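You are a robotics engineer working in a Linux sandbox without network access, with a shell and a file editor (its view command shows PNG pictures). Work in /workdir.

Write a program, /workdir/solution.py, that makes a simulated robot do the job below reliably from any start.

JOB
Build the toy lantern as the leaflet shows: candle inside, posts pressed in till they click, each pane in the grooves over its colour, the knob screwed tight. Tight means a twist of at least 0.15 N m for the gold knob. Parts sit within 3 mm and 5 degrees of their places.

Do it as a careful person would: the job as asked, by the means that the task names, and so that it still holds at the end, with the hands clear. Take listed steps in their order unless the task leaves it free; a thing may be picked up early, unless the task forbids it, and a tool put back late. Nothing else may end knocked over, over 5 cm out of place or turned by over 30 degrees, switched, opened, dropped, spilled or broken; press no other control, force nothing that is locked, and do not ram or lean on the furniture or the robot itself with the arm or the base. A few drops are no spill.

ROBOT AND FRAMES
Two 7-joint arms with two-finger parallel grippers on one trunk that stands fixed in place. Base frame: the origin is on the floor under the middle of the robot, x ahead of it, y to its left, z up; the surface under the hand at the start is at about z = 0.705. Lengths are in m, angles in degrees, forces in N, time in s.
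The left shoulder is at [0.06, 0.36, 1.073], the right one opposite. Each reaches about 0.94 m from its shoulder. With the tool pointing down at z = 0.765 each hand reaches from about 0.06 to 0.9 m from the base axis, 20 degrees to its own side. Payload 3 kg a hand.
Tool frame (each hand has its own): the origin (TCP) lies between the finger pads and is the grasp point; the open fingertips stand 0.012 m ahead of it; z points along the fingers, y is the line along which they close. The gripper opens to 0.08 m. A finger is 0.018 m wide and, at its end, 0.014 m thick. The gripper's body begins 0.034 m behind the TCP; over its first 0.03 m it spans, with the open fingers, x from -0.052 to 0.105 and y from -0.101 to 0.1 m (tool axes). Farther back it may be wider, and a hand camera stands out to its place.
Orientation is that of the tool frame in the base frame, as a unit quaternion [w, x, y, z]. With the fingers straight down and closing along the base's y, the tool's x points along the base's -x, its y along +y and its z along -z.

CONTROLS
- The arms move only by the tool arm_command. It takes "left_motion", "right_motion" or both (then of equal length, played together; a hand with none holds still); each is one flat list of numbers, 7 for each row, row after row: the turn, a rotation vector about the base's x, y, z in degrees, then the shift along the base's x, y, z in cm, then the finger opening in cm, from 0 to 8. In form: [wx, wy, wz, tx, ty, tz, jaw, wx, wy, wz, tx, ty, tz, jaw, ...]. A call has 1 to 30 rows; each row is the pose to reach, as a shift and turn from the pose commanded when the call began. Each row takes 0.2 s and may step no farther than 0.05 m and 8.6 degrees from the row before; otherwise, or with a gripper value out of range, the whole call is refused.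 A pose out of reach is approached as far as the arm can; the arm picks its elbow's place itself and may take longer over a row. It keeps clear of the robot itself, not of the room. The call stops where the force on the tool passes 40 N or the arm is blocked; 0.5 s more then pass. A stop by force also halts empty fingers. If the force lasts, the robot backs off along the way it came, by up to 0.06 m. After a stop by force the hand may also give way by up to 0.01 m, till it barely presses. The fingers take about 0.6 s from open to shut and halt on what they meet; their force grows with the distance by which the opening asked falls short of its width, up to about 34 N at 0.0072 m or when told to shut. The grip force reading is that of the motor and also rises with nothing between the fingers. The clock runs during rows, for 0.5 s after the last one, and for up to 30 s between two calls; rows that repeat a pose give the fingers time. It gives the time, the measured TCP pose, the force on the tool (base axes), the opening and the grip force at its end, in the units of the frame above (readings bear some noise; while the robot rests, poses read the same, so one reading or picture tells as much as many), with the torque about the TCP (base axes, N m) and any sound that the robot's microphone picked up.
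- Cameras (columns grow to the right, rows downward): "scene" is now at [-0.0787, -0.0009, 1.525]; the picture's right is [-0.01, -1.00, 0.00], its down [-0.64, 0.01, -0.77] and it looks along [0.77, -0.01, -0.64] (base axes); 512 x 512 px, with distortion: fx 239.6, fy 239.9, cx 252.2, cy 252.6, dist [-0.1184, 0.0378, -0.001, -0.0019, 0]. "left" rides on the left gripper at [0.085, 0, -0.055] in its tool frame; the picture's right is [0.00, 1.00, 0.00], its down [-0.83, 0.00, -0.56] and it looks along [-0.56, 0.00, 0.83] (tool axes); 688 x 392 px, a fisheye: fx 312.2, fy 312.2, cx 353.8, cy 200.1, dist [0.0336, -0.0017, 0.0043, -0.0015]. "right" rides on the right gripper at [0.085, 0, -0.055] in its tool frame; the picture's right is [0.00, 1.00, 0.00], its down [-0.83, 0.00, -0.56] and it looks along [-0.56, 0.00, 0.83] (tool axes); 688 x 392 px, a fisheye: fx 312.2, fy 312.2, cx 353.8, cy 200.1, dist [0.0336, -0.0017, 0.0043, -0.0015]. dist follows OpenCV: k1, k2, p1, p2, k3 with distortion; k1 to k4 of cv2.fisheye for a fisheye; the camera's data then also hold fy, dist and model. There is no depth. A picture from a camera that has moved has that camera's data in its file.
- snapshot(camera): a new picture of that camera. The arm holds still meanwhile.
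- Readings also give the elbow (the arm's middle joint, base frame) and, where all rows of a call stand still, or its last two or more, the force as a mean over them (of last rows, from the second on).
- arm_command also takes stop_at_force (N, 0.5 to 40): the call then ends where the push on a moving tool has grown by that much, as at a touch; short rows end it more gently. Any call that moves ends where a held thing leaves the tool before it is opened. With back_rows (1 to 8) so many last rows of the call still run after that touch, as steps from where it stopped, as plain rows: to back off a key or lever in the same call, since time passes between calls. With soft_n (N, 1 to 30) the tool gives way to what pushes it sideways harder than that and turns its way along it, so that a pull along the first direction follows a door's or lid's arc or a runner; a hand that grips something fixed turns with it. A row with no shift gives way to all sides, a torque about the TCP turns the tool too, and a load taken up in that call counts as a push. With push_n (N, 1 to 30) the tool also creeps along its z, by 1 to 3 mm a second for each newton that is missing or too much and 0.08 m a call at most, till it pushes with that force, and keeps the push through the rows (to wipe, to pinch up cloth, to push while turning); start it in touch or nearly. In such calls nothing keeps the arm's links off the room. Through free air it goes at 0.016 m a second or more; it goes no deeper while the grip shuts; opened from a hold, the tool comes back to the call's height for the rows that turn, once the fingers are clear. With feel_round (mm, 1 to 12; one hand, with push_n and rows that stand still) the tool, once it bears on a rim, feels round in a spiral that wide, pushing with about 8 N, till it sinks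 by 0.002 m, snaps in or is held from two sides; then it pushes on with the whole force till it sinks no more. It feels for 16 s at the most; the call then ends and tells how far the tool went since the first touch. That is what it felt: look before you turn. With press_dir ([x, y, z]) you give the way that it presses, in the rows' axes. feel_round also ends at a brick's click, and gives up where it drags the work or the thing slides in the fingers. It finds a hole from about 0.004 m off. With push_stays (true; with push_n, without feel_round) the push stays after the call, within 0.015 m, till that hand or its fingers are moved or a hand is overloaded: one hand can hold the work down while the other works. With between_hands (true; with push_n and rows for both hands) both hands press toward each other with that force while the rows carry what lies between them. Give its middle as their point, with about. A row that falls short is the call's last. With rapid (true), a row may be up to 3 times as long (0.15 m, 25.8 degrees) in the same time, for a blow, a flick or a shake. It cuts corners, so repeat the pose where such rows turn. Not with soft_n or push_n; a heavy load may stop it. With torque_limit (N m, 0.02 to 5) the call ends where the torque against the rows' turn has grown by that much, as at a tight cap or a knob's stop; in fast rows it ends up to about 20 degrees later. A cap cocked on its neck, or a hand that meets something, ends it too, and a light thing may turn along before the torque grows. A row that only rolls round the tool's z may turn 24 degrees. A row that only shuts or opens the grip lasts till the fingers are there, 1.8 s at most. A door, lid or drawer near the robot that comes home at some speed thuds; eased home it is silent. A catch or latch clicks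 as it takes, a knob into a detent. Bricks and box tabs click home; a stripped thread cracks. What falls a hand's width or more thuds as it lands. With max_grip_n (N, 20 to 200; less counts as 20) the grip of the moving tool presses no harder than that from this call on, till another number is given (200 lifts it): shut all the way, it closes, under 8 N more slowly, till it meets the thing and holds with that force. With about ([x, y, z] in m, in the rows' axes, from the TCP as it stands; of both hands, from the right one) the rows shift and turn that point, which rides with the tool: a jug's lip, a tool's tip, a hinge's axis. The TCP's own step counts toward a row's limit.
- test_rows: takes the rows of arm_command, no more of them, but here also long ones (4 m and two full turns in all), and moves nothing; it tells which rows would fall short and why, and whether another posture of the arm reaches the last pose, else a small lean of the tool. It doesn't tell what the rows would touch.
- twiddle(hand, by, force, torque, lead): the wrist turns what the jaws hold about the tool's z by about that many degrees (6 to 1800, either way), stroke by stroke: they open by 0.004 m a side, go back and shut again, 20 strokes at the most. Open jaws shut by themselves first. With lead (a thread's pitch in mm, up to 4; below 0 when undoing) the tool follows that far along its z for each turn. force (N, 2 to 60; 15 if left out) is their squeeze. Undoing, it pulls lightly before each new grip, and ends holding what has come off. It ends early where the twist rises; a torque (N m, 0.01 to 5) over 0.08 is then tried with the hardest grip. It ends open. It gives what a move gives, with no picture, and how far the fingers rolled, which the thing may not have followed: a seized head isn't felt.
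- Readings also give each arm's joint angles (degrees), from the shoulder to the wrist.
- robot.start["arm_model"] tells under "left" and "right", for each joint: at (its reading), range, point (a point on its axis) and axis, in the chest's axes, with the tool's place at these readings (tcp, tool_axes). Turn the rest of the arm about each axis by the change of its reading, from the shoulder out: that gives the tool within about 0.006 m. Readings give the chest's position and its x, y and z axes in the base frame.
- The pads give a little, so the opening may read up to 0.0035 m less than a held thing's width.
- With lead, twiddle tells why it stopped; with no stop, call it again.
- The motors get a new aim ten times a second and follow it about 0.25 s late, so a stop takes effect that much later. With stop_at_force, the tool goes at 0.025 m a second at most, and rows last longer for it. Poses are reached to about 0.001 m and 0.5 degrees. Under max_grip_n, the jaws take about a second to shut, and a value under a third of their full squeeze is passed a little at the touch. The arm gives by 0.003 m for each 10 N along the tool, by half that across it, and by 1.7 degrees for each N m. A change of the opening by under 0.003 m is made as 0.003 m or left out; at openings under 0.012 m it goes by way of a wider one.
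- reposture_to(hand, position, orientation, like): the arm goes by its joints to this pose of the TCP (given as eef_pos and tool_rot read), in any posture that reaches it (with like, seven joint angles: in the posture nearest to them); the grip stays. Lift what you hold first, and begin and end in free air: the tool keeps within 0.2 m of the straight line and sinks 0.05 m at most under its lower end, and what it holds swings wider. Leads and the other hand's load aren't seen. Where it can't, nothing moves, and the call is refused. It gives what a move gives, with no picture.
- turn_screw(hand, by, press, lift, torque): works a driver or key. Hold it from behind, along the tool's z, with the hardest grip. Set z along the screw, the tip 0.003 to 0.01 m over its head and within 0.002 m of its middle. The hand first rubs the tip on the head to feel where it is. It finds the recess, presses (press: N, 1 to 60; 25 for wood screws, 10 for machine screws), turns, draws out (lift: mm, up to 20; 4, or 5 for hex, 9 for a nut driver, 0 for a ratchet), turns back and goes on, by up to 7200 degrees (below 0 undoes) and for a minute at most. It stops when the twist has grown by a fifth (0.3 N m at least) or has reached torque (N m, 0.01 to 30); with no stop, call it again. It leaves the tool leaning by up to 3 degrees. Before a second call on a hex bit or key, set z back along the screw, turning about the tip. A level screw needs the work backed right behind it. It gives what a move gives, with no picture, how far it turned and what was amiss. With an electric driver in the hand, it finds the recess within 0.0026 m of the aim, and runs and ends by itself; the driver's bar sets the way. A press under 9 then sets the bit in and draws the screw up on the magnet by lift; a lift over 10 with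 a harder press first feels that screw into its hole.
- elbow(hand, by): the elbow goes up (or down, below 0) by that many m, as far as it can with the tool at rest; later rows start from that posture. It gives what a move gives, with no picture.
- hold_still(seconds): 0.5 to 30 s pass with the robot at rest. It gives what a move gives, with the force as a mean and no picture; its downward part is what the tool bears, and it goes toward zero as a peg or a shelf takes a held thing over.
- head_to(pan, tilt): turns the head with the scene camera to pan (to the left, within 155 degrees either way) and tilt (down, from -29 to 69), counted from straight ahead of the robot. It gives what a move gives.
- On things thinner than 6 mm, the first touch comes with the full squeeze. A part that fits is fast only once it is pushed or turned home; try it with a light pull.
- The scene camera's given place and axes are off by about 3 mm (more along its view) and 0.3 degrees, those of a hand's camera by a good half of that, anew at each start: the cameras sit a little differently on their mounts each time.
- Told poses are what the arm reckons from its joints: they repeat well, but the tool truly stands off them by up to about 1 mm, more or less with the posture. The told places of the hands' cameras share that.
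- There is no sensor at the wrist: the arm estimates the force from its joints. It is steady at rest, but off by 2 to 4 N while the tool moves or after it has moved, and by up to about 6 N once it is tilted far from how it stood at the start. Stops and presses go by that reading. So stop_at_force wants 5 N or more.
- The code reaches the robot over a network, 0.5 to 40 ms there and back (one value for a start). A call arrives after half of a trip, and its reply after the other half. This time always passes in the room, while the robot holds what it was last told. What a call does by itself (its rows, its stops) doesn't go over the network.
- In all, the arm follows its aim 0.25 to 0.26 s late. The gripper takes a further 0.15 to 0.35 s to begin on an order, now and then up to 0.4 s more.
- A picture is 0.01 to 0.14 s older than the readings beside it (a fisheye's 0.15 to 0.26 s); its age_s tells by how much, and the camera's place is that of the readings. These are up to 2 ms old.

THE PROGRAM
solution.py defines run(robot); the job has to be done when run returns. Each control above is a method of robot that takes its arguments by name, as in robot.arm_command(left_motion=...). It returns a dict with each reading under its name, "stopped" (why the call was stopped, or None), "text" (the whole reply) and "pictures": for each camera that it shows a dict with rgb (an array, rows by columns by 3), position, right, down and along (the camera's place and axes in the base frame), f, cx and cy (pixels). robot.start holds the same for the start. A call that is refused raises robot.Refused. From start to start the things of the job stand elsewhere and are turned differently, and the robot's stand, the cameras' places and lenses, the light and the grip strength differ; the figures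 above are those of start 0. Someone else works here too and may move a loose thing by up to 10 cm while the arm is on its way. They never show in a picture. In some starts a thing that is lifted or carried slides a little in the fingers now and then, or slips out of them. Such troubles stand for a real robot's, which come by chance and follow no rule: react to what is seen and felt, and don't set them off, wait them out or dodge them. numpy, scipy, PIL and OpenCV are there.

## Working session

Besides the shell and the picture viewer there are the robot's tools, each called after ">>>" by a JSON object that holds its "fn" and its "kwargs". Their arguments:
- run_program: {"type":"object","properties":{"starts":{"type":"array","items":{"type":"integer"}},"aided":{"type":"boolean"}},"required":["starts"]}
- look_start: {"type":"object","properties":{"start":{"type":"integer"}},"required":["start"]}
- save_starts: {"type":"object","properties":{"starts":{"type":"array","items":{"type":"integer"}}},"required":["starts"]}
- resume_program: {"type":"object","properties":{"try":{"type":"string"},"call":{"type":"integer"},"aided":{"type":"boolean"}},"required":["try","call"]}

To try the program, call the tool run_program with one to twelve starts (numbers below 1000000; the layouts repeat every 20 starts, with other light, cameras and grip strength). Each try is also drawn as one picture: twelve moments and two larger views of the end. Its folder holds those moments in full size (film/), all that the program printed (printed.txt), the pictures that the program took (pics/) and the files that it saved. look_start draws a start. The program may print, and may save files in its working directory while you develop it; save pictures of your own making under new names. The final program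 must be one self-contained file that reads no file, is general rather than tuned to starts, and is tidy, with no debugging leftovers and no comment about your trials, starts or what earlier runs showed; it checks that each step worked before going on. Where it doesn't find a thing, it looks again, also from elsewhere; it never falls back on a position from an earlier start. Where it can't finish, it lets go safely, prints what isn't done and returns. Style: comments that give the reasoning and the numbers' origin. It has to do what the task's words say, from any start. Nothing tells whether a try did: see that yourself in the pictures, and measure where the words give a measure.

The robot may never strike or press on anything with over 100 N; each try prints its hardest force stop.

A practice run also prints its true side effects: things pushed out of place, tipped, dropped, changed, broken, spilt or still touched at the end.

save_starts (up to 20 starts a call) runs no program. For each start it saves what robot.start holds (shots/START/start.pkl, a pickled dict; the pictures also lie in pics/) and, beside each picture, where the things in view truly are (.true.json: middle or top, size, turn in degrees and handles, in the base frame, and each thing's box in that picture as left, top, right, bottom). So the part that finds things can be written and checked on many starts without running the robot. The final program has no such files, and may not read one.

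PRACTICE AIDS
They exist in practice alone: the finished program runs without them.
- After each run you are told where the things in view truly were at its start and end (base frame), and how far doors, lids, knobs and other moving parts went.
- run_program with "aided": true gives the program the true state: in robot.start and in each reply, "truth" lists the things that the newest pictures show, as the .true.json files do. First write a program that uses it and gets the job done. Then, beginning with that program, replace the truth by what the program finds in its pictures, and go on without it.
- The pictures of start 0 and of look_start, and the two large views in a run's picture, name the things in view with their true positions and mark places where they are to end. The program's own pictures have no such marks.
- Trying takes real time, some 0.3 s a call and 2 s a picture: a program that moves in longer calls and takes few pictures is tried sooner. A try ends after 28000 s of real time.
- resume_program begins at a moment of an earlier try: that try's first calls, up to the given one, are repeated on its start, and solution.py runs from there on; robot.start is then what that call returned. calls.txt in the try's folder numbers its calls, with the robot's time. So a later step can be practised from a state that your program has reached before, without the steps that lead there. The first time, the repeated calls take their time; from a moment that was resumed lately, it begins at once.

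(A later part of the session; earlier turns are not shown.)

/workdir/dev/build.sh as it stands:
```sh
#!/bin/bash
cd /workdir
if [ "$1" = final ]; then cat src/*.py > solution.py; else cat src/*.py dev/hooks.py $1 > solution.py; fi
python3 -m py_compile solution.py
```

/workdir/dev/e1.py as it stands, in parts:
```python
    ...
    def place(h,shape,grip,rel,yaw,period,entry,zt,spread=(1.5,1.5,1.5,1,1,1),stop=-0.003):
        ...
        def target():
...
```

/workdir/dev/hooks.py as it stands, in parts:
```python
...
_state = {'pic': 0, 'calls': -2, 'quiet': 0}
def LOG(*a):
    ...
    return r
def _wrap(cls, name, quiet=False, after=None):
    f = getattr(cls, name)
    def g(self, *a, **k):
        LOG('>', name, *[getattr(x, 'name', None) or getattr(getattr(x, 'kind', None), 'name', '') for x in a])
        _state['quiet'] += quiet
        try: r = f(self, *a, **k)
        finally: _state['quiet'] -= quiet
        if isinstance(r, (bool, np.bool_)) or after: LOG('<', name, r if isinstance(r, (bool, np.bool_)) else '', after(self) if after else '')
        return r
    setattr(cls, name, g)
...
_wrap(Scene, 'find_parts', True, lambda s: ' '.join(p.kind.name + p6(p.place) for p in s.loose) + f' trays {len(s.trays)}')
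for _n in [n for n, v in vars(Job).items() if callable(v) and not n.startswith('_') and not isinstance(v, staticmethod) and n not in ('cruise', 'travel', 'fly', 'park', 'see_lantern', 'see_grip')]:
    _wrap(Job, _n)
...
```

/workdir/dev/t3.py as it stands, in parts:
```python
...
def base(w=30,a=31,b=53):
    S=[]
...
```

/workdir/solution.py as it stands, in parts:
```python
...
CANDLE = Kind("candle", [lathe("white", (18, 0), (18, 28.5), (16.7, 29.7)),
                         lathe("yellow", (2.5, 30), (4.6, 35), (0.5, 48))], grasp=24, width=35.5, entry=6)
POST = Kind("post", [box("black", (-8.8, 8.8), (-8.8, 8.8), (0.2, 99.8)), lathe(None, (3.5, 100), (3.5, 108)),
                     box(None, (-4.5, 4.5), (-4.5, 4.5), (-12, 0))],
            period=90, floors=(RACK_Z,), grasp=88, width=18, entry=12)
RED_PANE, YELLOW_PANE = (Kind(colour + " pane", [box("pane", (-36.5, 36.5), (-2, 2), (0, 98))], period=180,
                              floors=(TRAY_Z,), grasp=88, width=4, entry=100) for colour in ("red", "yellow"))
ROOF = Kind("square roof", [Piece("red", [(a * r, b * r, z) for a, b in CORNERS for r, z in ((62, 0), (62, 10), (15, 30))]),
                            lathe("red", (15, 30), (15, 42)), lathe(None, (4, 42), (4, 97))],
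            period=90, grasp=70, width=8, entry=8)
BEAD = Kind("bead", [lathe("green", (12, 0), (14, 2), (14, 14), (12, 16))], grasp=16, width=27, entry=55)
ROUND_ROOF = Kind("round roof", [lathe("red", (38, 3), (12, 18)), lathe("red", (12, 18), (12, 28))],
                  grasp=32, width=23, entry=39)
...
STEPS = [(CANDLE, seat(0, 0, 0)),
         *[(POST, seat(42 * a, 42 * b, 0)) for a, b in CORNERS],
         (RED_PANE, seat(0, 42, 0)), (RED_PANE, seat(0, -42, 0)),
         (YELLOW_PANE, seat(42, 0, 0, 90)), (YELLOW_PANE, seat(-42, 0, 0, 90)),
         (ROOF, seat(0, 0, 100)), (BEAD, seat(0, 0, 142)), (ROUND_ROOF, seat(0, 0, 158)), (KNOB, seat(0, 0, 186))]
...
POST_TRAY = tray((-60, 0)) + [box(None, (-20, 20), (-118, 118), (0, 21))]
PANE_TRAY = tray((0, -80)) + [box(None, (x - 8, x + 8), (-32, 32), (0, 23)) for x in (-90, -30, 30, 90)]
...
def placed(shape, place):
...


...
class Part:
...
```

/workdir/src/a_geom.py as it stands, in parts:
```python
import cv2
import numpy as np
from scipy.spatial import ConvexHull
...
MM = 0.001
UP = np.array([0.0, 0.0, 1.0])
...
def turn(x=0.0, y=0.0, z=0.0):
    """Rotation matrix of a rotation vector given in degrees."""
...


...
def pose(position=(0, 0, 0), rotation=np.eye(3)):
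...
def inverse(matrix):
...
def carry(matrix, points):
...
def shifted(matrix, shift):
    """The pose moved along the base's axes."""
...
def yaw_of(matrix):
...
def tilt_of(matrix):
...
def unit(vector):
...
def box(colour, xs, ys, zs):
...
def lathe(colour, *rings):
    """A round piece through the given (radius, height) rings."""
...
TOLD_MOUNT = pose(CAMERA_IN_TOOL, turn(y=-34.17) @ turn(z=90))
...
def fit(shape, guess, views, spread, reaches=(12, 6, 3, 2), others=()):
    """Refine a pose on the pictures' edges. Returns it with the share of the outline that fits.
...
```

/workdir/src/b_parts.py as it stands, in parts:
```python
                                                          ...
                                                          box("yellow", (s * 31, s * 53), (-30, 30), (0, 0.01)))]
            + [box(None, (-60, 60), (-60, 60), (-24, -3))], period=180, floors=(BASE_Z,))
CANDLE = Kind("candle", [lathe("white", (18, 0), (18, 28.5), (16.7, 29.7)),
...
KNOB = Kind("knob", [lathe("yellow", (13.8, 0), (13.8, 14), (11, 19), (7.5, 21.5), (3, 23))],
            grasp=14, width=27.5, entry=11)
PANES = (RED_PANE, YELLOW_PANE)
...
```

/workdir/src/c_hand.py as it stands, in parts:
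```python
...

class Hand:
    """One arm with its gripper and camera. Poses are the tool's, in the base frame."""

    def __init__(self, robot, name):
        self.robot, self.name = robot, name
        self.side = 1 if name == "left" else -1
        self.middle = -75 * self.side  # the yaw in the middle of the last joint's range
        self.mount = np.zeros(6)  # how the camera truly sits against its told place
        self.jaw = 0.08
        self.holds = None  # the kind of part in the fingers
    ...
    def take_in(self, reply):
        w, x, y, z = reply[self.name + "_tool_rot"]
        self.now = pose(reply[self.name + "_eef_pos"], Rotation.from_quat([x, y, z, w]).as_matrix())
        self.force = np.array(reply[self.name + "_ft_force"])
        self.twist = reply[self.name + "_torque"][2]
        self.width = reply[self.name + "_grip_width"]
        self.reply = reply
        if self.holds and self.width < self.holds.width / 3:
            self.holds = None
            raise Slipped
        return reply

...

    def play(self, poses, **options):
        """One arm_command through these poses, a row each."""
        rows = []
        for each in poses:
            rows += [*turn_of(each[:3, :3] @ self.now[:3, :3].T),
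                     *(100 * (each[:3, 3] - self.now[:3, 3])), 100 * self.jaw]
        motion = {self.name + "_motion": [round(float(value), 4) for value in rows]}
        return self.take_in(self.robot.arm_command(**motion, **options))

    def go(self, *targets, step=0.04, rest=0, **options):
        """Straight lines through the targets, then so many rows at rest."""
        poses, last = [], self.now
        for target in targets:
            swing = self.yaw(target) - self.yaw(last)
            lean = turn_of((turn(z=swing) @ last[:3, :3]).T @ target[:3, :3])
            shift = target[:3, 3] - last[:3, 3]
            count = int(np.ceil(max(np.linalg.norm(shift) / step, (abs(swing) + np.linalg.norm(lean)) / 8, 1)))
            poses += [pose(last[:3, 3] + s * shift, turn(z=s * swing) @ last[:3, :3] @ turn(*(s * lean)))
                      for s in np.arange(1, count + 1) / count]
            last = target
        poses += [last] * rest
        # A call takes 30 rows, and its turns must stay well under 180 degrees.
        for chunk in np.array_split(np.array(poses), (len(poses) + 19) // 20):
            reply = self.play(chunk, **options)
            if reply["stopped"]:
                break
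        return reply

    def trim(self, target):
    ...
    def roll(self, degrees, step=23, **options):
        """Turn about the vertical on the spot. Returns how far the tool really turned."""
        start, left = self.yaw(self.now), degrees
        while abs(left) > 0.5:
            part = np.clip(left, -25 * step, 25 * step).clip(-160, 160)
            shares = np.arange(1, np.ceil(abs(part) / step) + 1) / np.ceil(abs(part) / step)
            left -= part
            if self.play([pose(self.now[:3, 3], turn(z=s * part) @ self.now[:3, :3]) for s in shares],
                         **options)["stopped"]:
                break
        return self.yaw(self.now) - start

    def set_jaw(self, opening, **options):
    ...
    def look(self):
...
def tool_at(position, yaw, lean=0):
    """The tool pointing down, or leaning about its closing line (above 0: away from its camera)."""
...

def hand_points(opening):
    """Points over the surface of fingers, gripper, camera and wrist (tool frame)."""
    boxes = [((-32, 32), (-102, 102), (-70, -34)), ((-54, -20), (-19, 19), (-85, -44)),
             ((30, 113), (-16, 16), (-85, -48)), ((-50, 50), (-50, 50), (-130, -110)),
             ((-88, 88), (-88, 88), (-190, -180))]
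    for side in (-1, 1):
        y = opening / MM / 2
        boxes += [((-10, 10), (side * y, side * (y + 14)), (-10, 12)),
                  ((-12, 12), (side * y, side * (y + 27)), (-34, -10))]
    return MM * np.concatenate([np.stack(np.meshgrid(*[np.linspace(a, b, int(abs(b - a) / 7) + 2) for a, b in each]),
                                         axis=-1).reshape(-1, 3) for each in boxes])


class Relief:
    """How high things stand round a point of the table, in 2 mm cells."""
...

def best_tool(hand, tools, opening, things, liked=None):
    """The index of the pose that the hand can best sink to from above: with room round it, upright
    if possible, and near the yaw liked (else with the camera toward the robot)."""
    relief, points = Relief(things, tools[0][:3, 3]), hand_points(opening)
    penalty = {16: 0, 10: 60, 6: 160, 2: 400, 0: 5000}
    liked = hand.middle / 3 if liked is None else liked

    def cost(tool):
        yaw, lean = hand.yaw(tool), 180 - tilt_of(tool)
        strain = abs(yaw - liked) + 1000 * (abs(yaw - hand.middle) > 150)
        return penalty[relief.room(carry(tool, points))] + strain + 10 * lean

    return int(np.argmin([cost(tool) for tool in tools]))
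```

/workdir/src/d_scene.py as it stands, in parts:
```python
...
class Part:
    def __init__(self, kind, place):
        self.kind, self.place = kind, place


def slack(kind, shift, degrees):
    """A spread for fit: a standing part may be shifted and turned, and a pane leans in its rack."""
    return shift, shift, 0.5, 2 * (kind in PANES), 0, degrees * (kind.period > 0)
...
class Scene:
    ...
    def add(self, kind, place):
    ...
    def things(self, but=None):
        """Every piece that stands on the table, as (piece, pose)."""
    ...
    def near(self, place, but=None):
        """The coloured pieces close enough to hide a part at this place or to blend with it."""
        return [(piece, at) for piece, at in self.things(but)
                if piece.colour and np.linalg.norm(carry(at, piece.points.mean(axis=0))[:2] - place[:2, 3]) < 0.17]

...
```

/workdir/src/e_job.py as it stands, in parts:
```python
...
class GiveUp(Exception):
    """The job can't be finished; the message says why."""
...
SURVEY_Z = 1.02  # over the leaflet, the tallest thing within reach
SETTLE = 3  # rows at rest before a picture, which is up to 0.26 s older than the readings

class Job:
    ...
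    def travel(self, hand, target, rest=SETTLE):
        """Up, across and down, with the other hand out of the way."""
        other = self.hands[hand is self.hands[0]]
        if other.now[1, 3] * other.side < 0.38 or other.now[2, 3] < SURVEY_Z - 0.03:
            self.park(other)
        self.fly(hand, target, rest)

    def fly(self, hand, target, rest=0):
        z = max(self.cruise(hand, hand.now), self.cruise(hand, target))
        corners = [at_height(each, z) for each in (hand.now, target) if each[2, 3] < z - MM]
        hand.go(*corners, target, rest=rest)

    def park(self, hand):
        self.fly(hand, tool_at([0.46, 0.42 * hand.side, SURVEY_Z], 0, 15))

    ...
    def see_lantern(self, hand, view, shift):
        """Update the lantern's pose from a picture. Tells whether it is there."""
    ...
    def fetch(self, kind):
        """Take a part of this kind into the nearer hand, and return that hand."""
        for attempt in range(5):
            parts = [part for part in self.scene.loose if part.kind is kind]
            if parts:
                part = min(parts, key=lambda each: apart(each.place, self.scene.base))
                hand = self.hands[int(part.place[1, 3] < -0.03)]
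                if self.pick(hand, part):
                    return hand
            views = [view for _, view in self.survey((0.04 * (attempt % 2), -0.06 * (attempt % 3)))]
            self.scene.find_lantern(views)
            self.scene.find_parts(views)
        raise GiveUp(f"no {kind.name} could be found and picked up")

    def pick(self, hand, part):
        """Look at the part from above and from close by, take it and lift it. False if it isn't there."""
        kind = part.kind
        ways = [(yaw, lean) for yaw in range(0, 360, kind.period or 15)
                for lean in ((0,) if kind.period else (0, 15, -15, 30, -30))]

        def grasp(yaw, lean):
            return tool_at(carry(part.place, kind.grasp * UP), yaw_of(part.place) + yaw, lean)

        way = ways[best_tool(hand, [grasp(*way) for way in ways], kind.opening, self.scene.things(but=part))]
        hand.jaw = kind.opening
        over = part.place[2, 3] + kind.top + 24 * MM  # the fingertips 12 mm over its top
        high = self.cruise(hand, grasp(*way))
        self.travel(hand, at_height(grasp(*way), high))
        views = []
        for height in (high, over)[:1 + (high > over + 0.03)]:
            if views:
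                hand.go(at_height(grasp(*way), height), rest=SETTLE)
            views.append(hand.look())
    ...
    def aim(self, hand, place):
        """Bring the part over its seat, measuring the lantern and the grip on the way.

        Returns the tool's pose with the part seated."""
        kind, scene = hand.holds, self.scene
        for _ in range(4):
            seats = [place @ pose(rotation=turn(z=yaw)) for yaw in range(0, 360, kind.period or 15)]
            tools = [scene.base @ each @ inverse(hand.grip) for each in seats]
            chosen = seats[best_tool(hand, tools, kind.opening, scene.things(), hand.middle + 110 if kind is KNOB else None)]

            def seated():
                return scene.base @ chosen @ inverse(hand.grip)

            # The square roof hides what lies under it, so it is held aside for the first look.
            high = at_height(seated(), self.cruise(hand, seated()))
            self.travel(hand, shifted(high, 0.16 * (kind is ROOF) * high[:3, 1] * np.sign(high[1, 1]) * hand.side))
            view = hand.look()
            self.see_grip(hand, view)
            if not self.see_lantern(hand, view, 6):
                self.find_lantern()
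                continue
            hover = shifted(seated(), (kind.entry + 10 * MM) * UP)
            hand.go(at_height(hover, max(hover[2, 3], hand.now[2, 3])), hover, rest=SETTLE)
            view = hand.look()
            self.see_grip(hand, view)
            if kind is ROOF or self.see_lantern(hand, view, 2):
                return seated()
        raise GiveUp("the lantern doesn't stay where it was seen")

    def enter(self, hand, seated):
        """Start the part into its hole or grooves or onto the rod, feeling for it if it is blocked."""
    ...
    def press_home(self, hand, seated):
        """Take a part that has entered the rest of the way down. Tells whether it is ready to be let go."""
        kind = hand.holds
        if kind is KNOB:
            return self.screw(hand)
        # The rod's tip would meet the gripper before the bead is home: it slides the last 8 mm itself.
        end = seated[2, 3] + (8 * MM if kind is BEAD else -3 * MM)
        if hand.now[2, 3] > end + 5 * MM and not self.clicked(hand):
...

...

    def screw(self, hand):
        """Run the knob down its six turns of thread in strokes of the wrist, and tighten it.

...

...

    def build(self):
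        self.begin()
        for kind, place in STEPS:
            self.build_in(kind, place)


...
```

View /tmp/o.png

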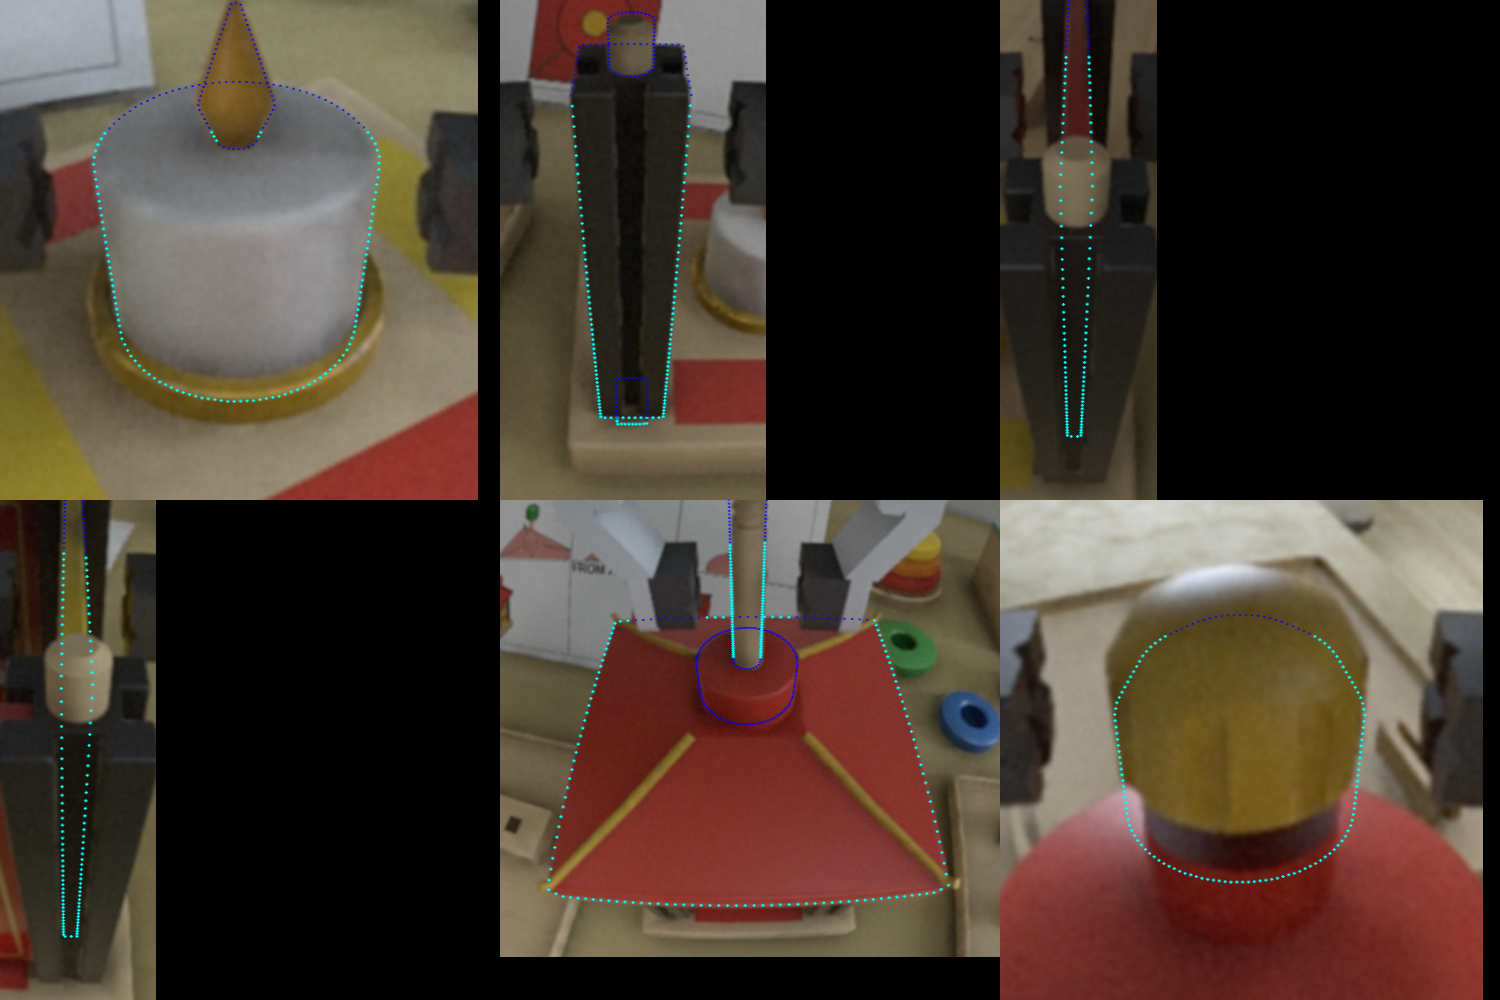

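```bash
cd /workdir && python3 - <<'E'
import re
def sub(f,a,b,n=1):
    s=open(f).read(); assert s.count(a)>=1,(f,a); open(f,'w').write(s.replace(a,b) if n==0 else s.replace(a,b,n))
sub('src/b_parts.py','''            + [box(None, (-60, 60), (-60, 60), (-24, -3))], period=180''','''            + [box(None, (-60, 60), (-60, 60), (-24, -3)), lathe(None, (22.5, 0), (22.5, 6))],
            period=180''')
sub('src/d_scene.py','''        """The coloured pieces close enough to hide a part at this place or to blend with it."""
        return [(piece, at) for piece, at in self.things(but)
                if piece.colour and np.linalg.norm(''','''        """The pieces close enough to hide a part at this place or to blend with it."""
        return [(piece, at) for piece, at in self.things(but)
                if np.linalg.norm(''')
f='src/c_hand.py'
sub(f,'''class Hand:
''','''# How far from the shoulder, seen from above, the wrist is at ease. Nearer, the elbow folds up to
# its stop (at 0.30 m) when the wrist passes shoulder height; farther, the arm is nearly straight.
NEAREST, FARTHEST = 0.33, 0.74


class Hand:
''')
sub(f,'''        self.reply = reply
        if self.holds''','''        self.reply = reply
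        self.halted = bool(reply.get("stopped")) or "out of reach" in reply["text"]
        if self.holds''')
sub(f,'''    def play(self, poses, **options):
        """One arm_command through these poses, a row each."""
        rows = []''','''    def outward(self, tool):
        """From the shoulder to the wrist (0.21 m behind the TCP), seen from above."""
        return (carry(tool, -0.21 * UP) - [0.06, 0.36 * self.side, 0]) * [1, 1, 0]

    def play(self, poses, **options):
        """One arm_command through these poses, a row each. Pushes go straight down."""
        if "push_n" in options and tilt_of(self.now) < 178:
            options["press_dir"] = [0, 0, -1]
        rows = []''')
sub(f,'''        """Straight lines through the targets, then so many rows at rest."""''','''        """Straight lines through the targets, bent round the shoulder, then so many rows at rest.

        Tells whether the tool got there."""''')
sub(f,'''        poses += [last] * rest
''','''        least = min(NEAREST, *np.linalg.norm([self.outward(self.now), self.outward(last)], axis=1))
        poses = [shifted(each, unit(self.outward(each)) * max(least - np.linalg.norm(self.outward(each)), 0))
                 for each in poses] + [last] * rest
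''')
sub(f,'''            reply = self.play(chunk, **options)
            if reply["stopped"]:
                break
        return reply
''','''            self.play(chunk, **options)
            if self.halted:
                return False
        return True
''')
sub(f,'''            if self.play([pose(self.now[:3, 3], turn(z=s * part) @ self.now[:3, :3]) for s in shares],
                         **options)["stopped"]:
                break''','''            self.play([pose(self.now[:3, 3], turn(z=s * part) @ self.now[:3, :3]) for s in shares], **options)
            if self.halted:
                break''')
s=open(f).read()
i=s.index('def best_tool')
s=s[:i]+'''def trouble(hand, tool, opening, relief, liked=None):
    """How awkward it is to sink to this pose from above, in degrees of wrist turn.

    Best is a pose with room round it, within easy reach, upright and near the yaw liked (else with
    the camera toward the robot)."""
    yaw, reach = hand.yaw(tool), np.linalg.norm(hand.outward(tool))
    crowding = {16: 0, 10: 60, 6: 160, 2: 400, 0: 5000}[relief.room(carry(tool, hand_points(opening)))]
    strain = abs(yaw - (hand.middle / 3 if liked is None else liked)) + 1000 * (abs(yaw - hand.middle) > 150)
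    return crowding + strain + 10 * (180 - tilt_of(tool)) + 15 * max(NEAREST - reach, reach - FARTHEST, 0) / MM
'''
s=s.replace('def hand_points(opening):','@functools.cache\ndef hand_points(opening):')
open(f,'w').write(s)
sub('src/a_geom.py','import cv2\n','import functools\n\nimport cv2\n')

f='src/e_job.py'
sub(f,'''        if other.now[1, 3] * other.side < 0.38 or other.now[2, 3] < SURVEY_Z - 0.03:
            self.park(other)
        self.fly(hand, target, rest)
''','''        aside = max(0.42, target[1, 3] * other.side + 0.32)
        if other.now[1, 3] * other.side < aside - 0.04 or other.now[2, 3] < SURVEY_Z - 0.03:
            self.park(other, aside)
        return self.fly(hand, target, rest)
''')
sub(f,'''        hand.go(*corners, target, rest=rest)

    def park(self, hand):
        self.fly(hand, tool_at([0.46, 0.42 * hand.side, SURVEY_Z], 0, 15))''','''        return hand.go(*corners, target, rest=rest)

    def park(self, hand, aside=0.42):
        self.fly(hand, tool_at([0.46, aside * hand.side, SURVEY_Z], 0, 15))''')
sub(f,'''        """Take a part of this kind into the nearer hand, and return that hand."""''','''        """Take a part of this kind, and return the hand that holds it."""''')
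sub(f,'''                hand = self.hands[int(part.place[1, 3] < -0.03)]
                if self.pick(hand, part):
                    return hand''','''                hand, way = self.choose_grasp(part)
                if self.pick(hand, part, way):
                    return hand''')
s=open(f).read()
i=s.index('    def pick(self'); j=s.index('        hand.jaw = kind.opening')
s=s[:i]+'''    def choose_grasp(self, part):
        """The hand, and the tool's turn against the part and its lean, that take the part most easily."""
        kind, relief = part.kind, Relief(self.scene.things(but=part), part.place[:3, 3])

        def cost(choice):
            hand, way = choice
            across = hand.side * (part.place[1, 3] + 0.03) < 0
            return trouble(hand, part.grasp(*way), kind.opening, relief) + 200 * across

        return min(((hand, (yaw, lean)) for hand in self.hands for yaw in range(0, 360, kind.period or 15)
                    for lean in (0, 15, -15, 30, -30)), key=cost)

    def pick(self, hand, part, way):
        """Look at the part from above and from close by, take it and lift it. False if it isn't there."""
        kind = part.kind
'''+s[j:]
s=s.replace('grasp(*way)','part.grasp(*way)').replace('part.part.','part.')
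s=s.replace('''if hand.go(part.grasp(*way), step=5 * MM, rest=1, stop_at_force=8)["stopped"]:''','''if not hand.go(part.grasp(*way), step=5 * MM, rest=1, stop_at_force=8):''')
s=s.replace('''            tools = [scene.base @ each @ inverse(hand.grip) for each in seats]
            chosen = seats[best_tool(hand, tools, kind.opening, scene.things(), hand.middle + 110 if kind is KNOB else None)]
''','''            relief, liked = Relief(scene.things(), scene.base[:3, 3]), hand.middle + 110 if kind is KNOB else None
            chosen = min(seats, key=lambda each: trouble(hand, scene.base @ each @ inverse(hand.grip), kind.opening,
                                                         relief, liked))
''')
i=s.index('    def screw(self'); j=s.index('    def build(self)')
s=s[:i]+'''    def screw(self, hand, turns):
        """Run the knob down so many turns of thread in strokes of the wrist, and tighten it.

        The push keeps the light lantern from turning along: 15 N hold it against 0.37 N m."""
        start, turned, idle = hand.now, 0, [0.0]
        for _ in range(120):
            upright = tilt_of(hand.now) > 178.5
            room = hand.yaw(hand.now) - hand.middle + 145 if upright else 90 - turned
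            free = (turns - 0.6) * 360 - turned
            if room < 35:
                self.regrip(hand, start[:3, 3] - min(turned / 360, turns) * PITCH * UP)
            elif free > 10:
                turned -= hand.roll(-min(room, free), 23 if upright else 8, push_n=6)
            else:
                before = hand.yaw(hand.now)
                if self.tighten(hand, idle):
                    return True
                turned += before - hand.yaw(hand.now)
            if turned > (turns + 3) * 360:
                break
        return False

    def regrip(self, hand, middle):
        """Open, turn the wrist back as far as it goes and take the knob again."""
        hand.holds = None
        hand.set_jaw(KNOB.opening)
        hand.go(shifted(hand.now, 6 * MM * UP))  # a push leaves the arm's aim some mm deeper
        hand.roll(hand.middle + 145 - hand.yaw(hand.now), 23 if tilt_of(hand.now) > 178.5 else 8)
        hand.go(tool_at(middle, hand.middle + 145))
        hand.holds = KNOB
        hand.set_jaw(0)

    def tighten(self, hand, idle):
        """Turn on by 15 degrees, and tell whether the knob is tight.

        Each move shifts the twist's reading by chance, by some 0.09 N m. So a high reading is
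        followed by small steps, and the mean of eight must lie 0.22 N m over the idle readings:
        the 0.15 N m asked for and twice the mean's scatter. The knob can't be overdone, since it
        slips in the fingers at about 0.35 N m."""
        level, twists = np.median(idle), []
        while len(twists) < 8:
            hand.play([pose(hand.now[:3, 3], turn(z=-(2 if twists else 15) * share) @ hand.now[:3, :3])
                       for share in (0.5, 1, 1)], push_n=15)
            twists.append(hand.twist)
            if np.mean(twists) - level < 0.09 + 0.13 * len(twists) / 8:
                idle += twists
                return False
        hand.play([pose(hand.now[:3, 3], turn(z=4) @ hand.now[:3, :3])] * 6, push_n=6)  # take the strain off
        return True

    def let_go(self, hand, place):
        """Open in two steps, so as not to flick the part. Returns how high it stands over its seat
        (None if it isn't there)."""
        kind, hand.holds = hand.holds, None
        hand.set_jaw(hand.width + 5 * MM)
        hand.set_jaw(kind.opening)
        if kind in PANES:  # seen edge on so far: look at its face from across the lantern
            seat_now = self.scene.base @ place
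            x, y = (seat_now - self.scene.base)[:2, 3]
            yaws = np.degrees(np.arctan2(y, x)) + np.array([-40, 40])
            tools = [tool_at(carry(seat_now, 0.14 * UP), yaw) for yaw in yaws]
            hand.go(shifted(hand.now, 50 * MM * UP), min(tools, key=lambda tool: abs(hand.yaw(tool) - hand.middle)),
                    rest=SETTLE)
        view = hand.look()
        held, hand.holds = None, None
        self.see_lantern(hand, view, 2)
        want = self.scene.base @ place
        found, share = fit(kind.shape, want, [view], (0.3, 0.3, 3, 0.3, 0.3, 0.3), others=self.scene.near(want))
        return found[2, 3] - want[2, 3] if share > 0.45 else None

    def build_in(self, kind, place):
        for _ in range(4):
            try:
                hand = self.fetch(kind)
                for _ in range(4):
                    seated = self.aim(hand, place)
                    if self.enter(hand, seated):
                        break
                else:
                    raise GiveUp(f"the {kind.name} doesn't go into its place")
                self.press_home(hand, seated)
                self.let_go(hand, place)
                self.scene.add(kind, place)
                hand.go(shifted(hand.now, 30 * MM * UP), step=10 * MM)
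                return
            except Slipped:
                continue
        raise GiveUp(f"the {kind.name} keeps slipping out of the fingers")

'''+s[j:]
s=s.replace("        held, hand.holds = None, None\n","")
s=s.replace("return self.screw(hand)","return self.screw(hand, 6)")
s=s.replace("SETTLE = 3 ","PITCH = 1.25 * MM  # of the knob's thread\nSETTLE = 3 ")
open(f,'w').write(s)
sub('src/d_scene.py','''        self.kind, self.place = kind, place
''','''        self.kind, self.place = kind, place

    def grasp(self, yaw, lean):
        return tool_at(carry(self.place, self.kind.grasp * UP), yaw_of(self.place) + yaw, lean)
''')
E
dev/build.sh dev/none.py && python3 -c "
exec(open('dev/vis.py').read())
print(tool_at([0,0,0],0)@TOLD_MOUNT)"; python3 --version; nproc
```

```text
[[-0.          0.82737477  0.56165024 -0.085     ]
 [ 1.          0.          0.          0.        ]
 [-0.          0.56165024 -0.82737477  0.055     ]
 [ 0.          0.          0.          1.        ]]
Python 3.13.15
2
```

```bash
cd /workdir && python3 - <<'E'
def sub(f,a,b):
    s=open(f).read(); assert a in s,(f,a); open(f,'w').write(s.replace(a,b,1))
sub('src/e_job.py','''            hand.go(shifted(hand.now, 50 * MM * UP), min(tools, key=lambda tool: abs(hand.yaw(tool) - hand.middle)),
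                    rest=SETTLE)''','''            liked = (hand.yaw(hand.now) + hand.middle) / 2
            hand.go(shifted(hand.now, 50 * MM * UP), min(tools, key=lambda tool: abs(hand.yaw(tool) - liked)), rest=SETTLE)''')
sub('src/e_job.py','''        for kind, place in STEPS:
            self.build_in''','''        for kind, place in STEPS[len(self.scene.built):]:
            self.build_in''')
sub('dev/hooks.py',"if isinstance(r, (bool, np.bool_)) or after: LOG('<', name, r if isinstance(r, (bool, np.bool_)) else '', after(self) if after else '')",
"if isinstance(r, (bool, np.bool_, float, str)) or after or name == 'let_go': LOG('<', name, round(r*1000, 1) if isinstance(r, float) else r if isinstance(r, (bool, np.bool_, str)) else '', after(self) if after else '')")
sub('dev/hooks.py',"        _state['quiet'] += quiet\n","        _state['quiet'] += quiet\n        if name in ('build_in', 'aim', 'enter', 'screw'): _dump(self, name)\n")
sub('dev/hooks.py',"def _wrap(",'''import pickle as _pickle, base64 as _b64
_KINDS = {k.name: k for k in (CANDLE, POST, RED_PANE, YELLOW_PANE, ROOF, BEAD, ROUND_ROOF, KNOB)}
def _dump(job, name):
    s = job.scene
    d = dict(base=s.base, built=len(s.built), loose=[(p.kind.name, p.place) for p in s.loose], trays={k: v[0][1] for k, v in s.trays.items()},
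             hands=[dict(mount=h.mount, jaw=h.jaw, holds=h.holds and h.holds.name, grip=h.grip) for h in job.hands])
    with open('states.txt', 'a') as f: f.write(f"{_state['calls']} {name} {_b64.b64encode(_pickle.dumps(d)).decode()}\\n")
def _restore(job, text):
    d = _pickle.loads(_b64.b64decode(text)); s = job.scene
    s.base = d['base']
    for k, p in STEPS[:d['built']]: s.add(k, p)
    s.loose = [Part(_KINDS[n], p) for n, p in d['loose']]
    s.trays = {k: placed((PANE_TRAY, POST_TRAY)[k], v) for k, v in d['trays'].items()}
    for h, e in zip(job.hands, d['hands']):
        h.mount, h.jaw, h.holds, h.grip = e['mount'], e['jaw'], _KINDS.get(e['holds']), e['grip']
def _wrap(''')
sub('dev/hooks.py',"'see_lantern', 'see_grip')]","'see_lantern', 'see_grip', 'tighten')]")
E
cat > dev/resume.py <<'E'
# usage: resume.py run call  -> builds solution.py that goes on from the state saved at that call (build_in states)
import sys,subprocess
run,call=sys.argv[1:3]
L=[l.split() for l in open(f'/workdir/runs/{run}/states.txt')]
print([(l[0],l[1]) for l in L if l[1]=='build_in'])
l=[l for l in L if l[0]==call][0]
extra=open(sys.argv[3]).read() if len(sys.argv)>3 else ''
open('/workdir/dev/r.py','w').write(f"\nJob.begin = lambda self: _restore(self, {l[2]!r})\n_STATE = {l[2]!r}\n"+extra)
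subprocess.run(['/workdir/dev/build.sh','dev/r.py'])
E
dev/build.sh dev/none.py
```

```text
(no output)
```

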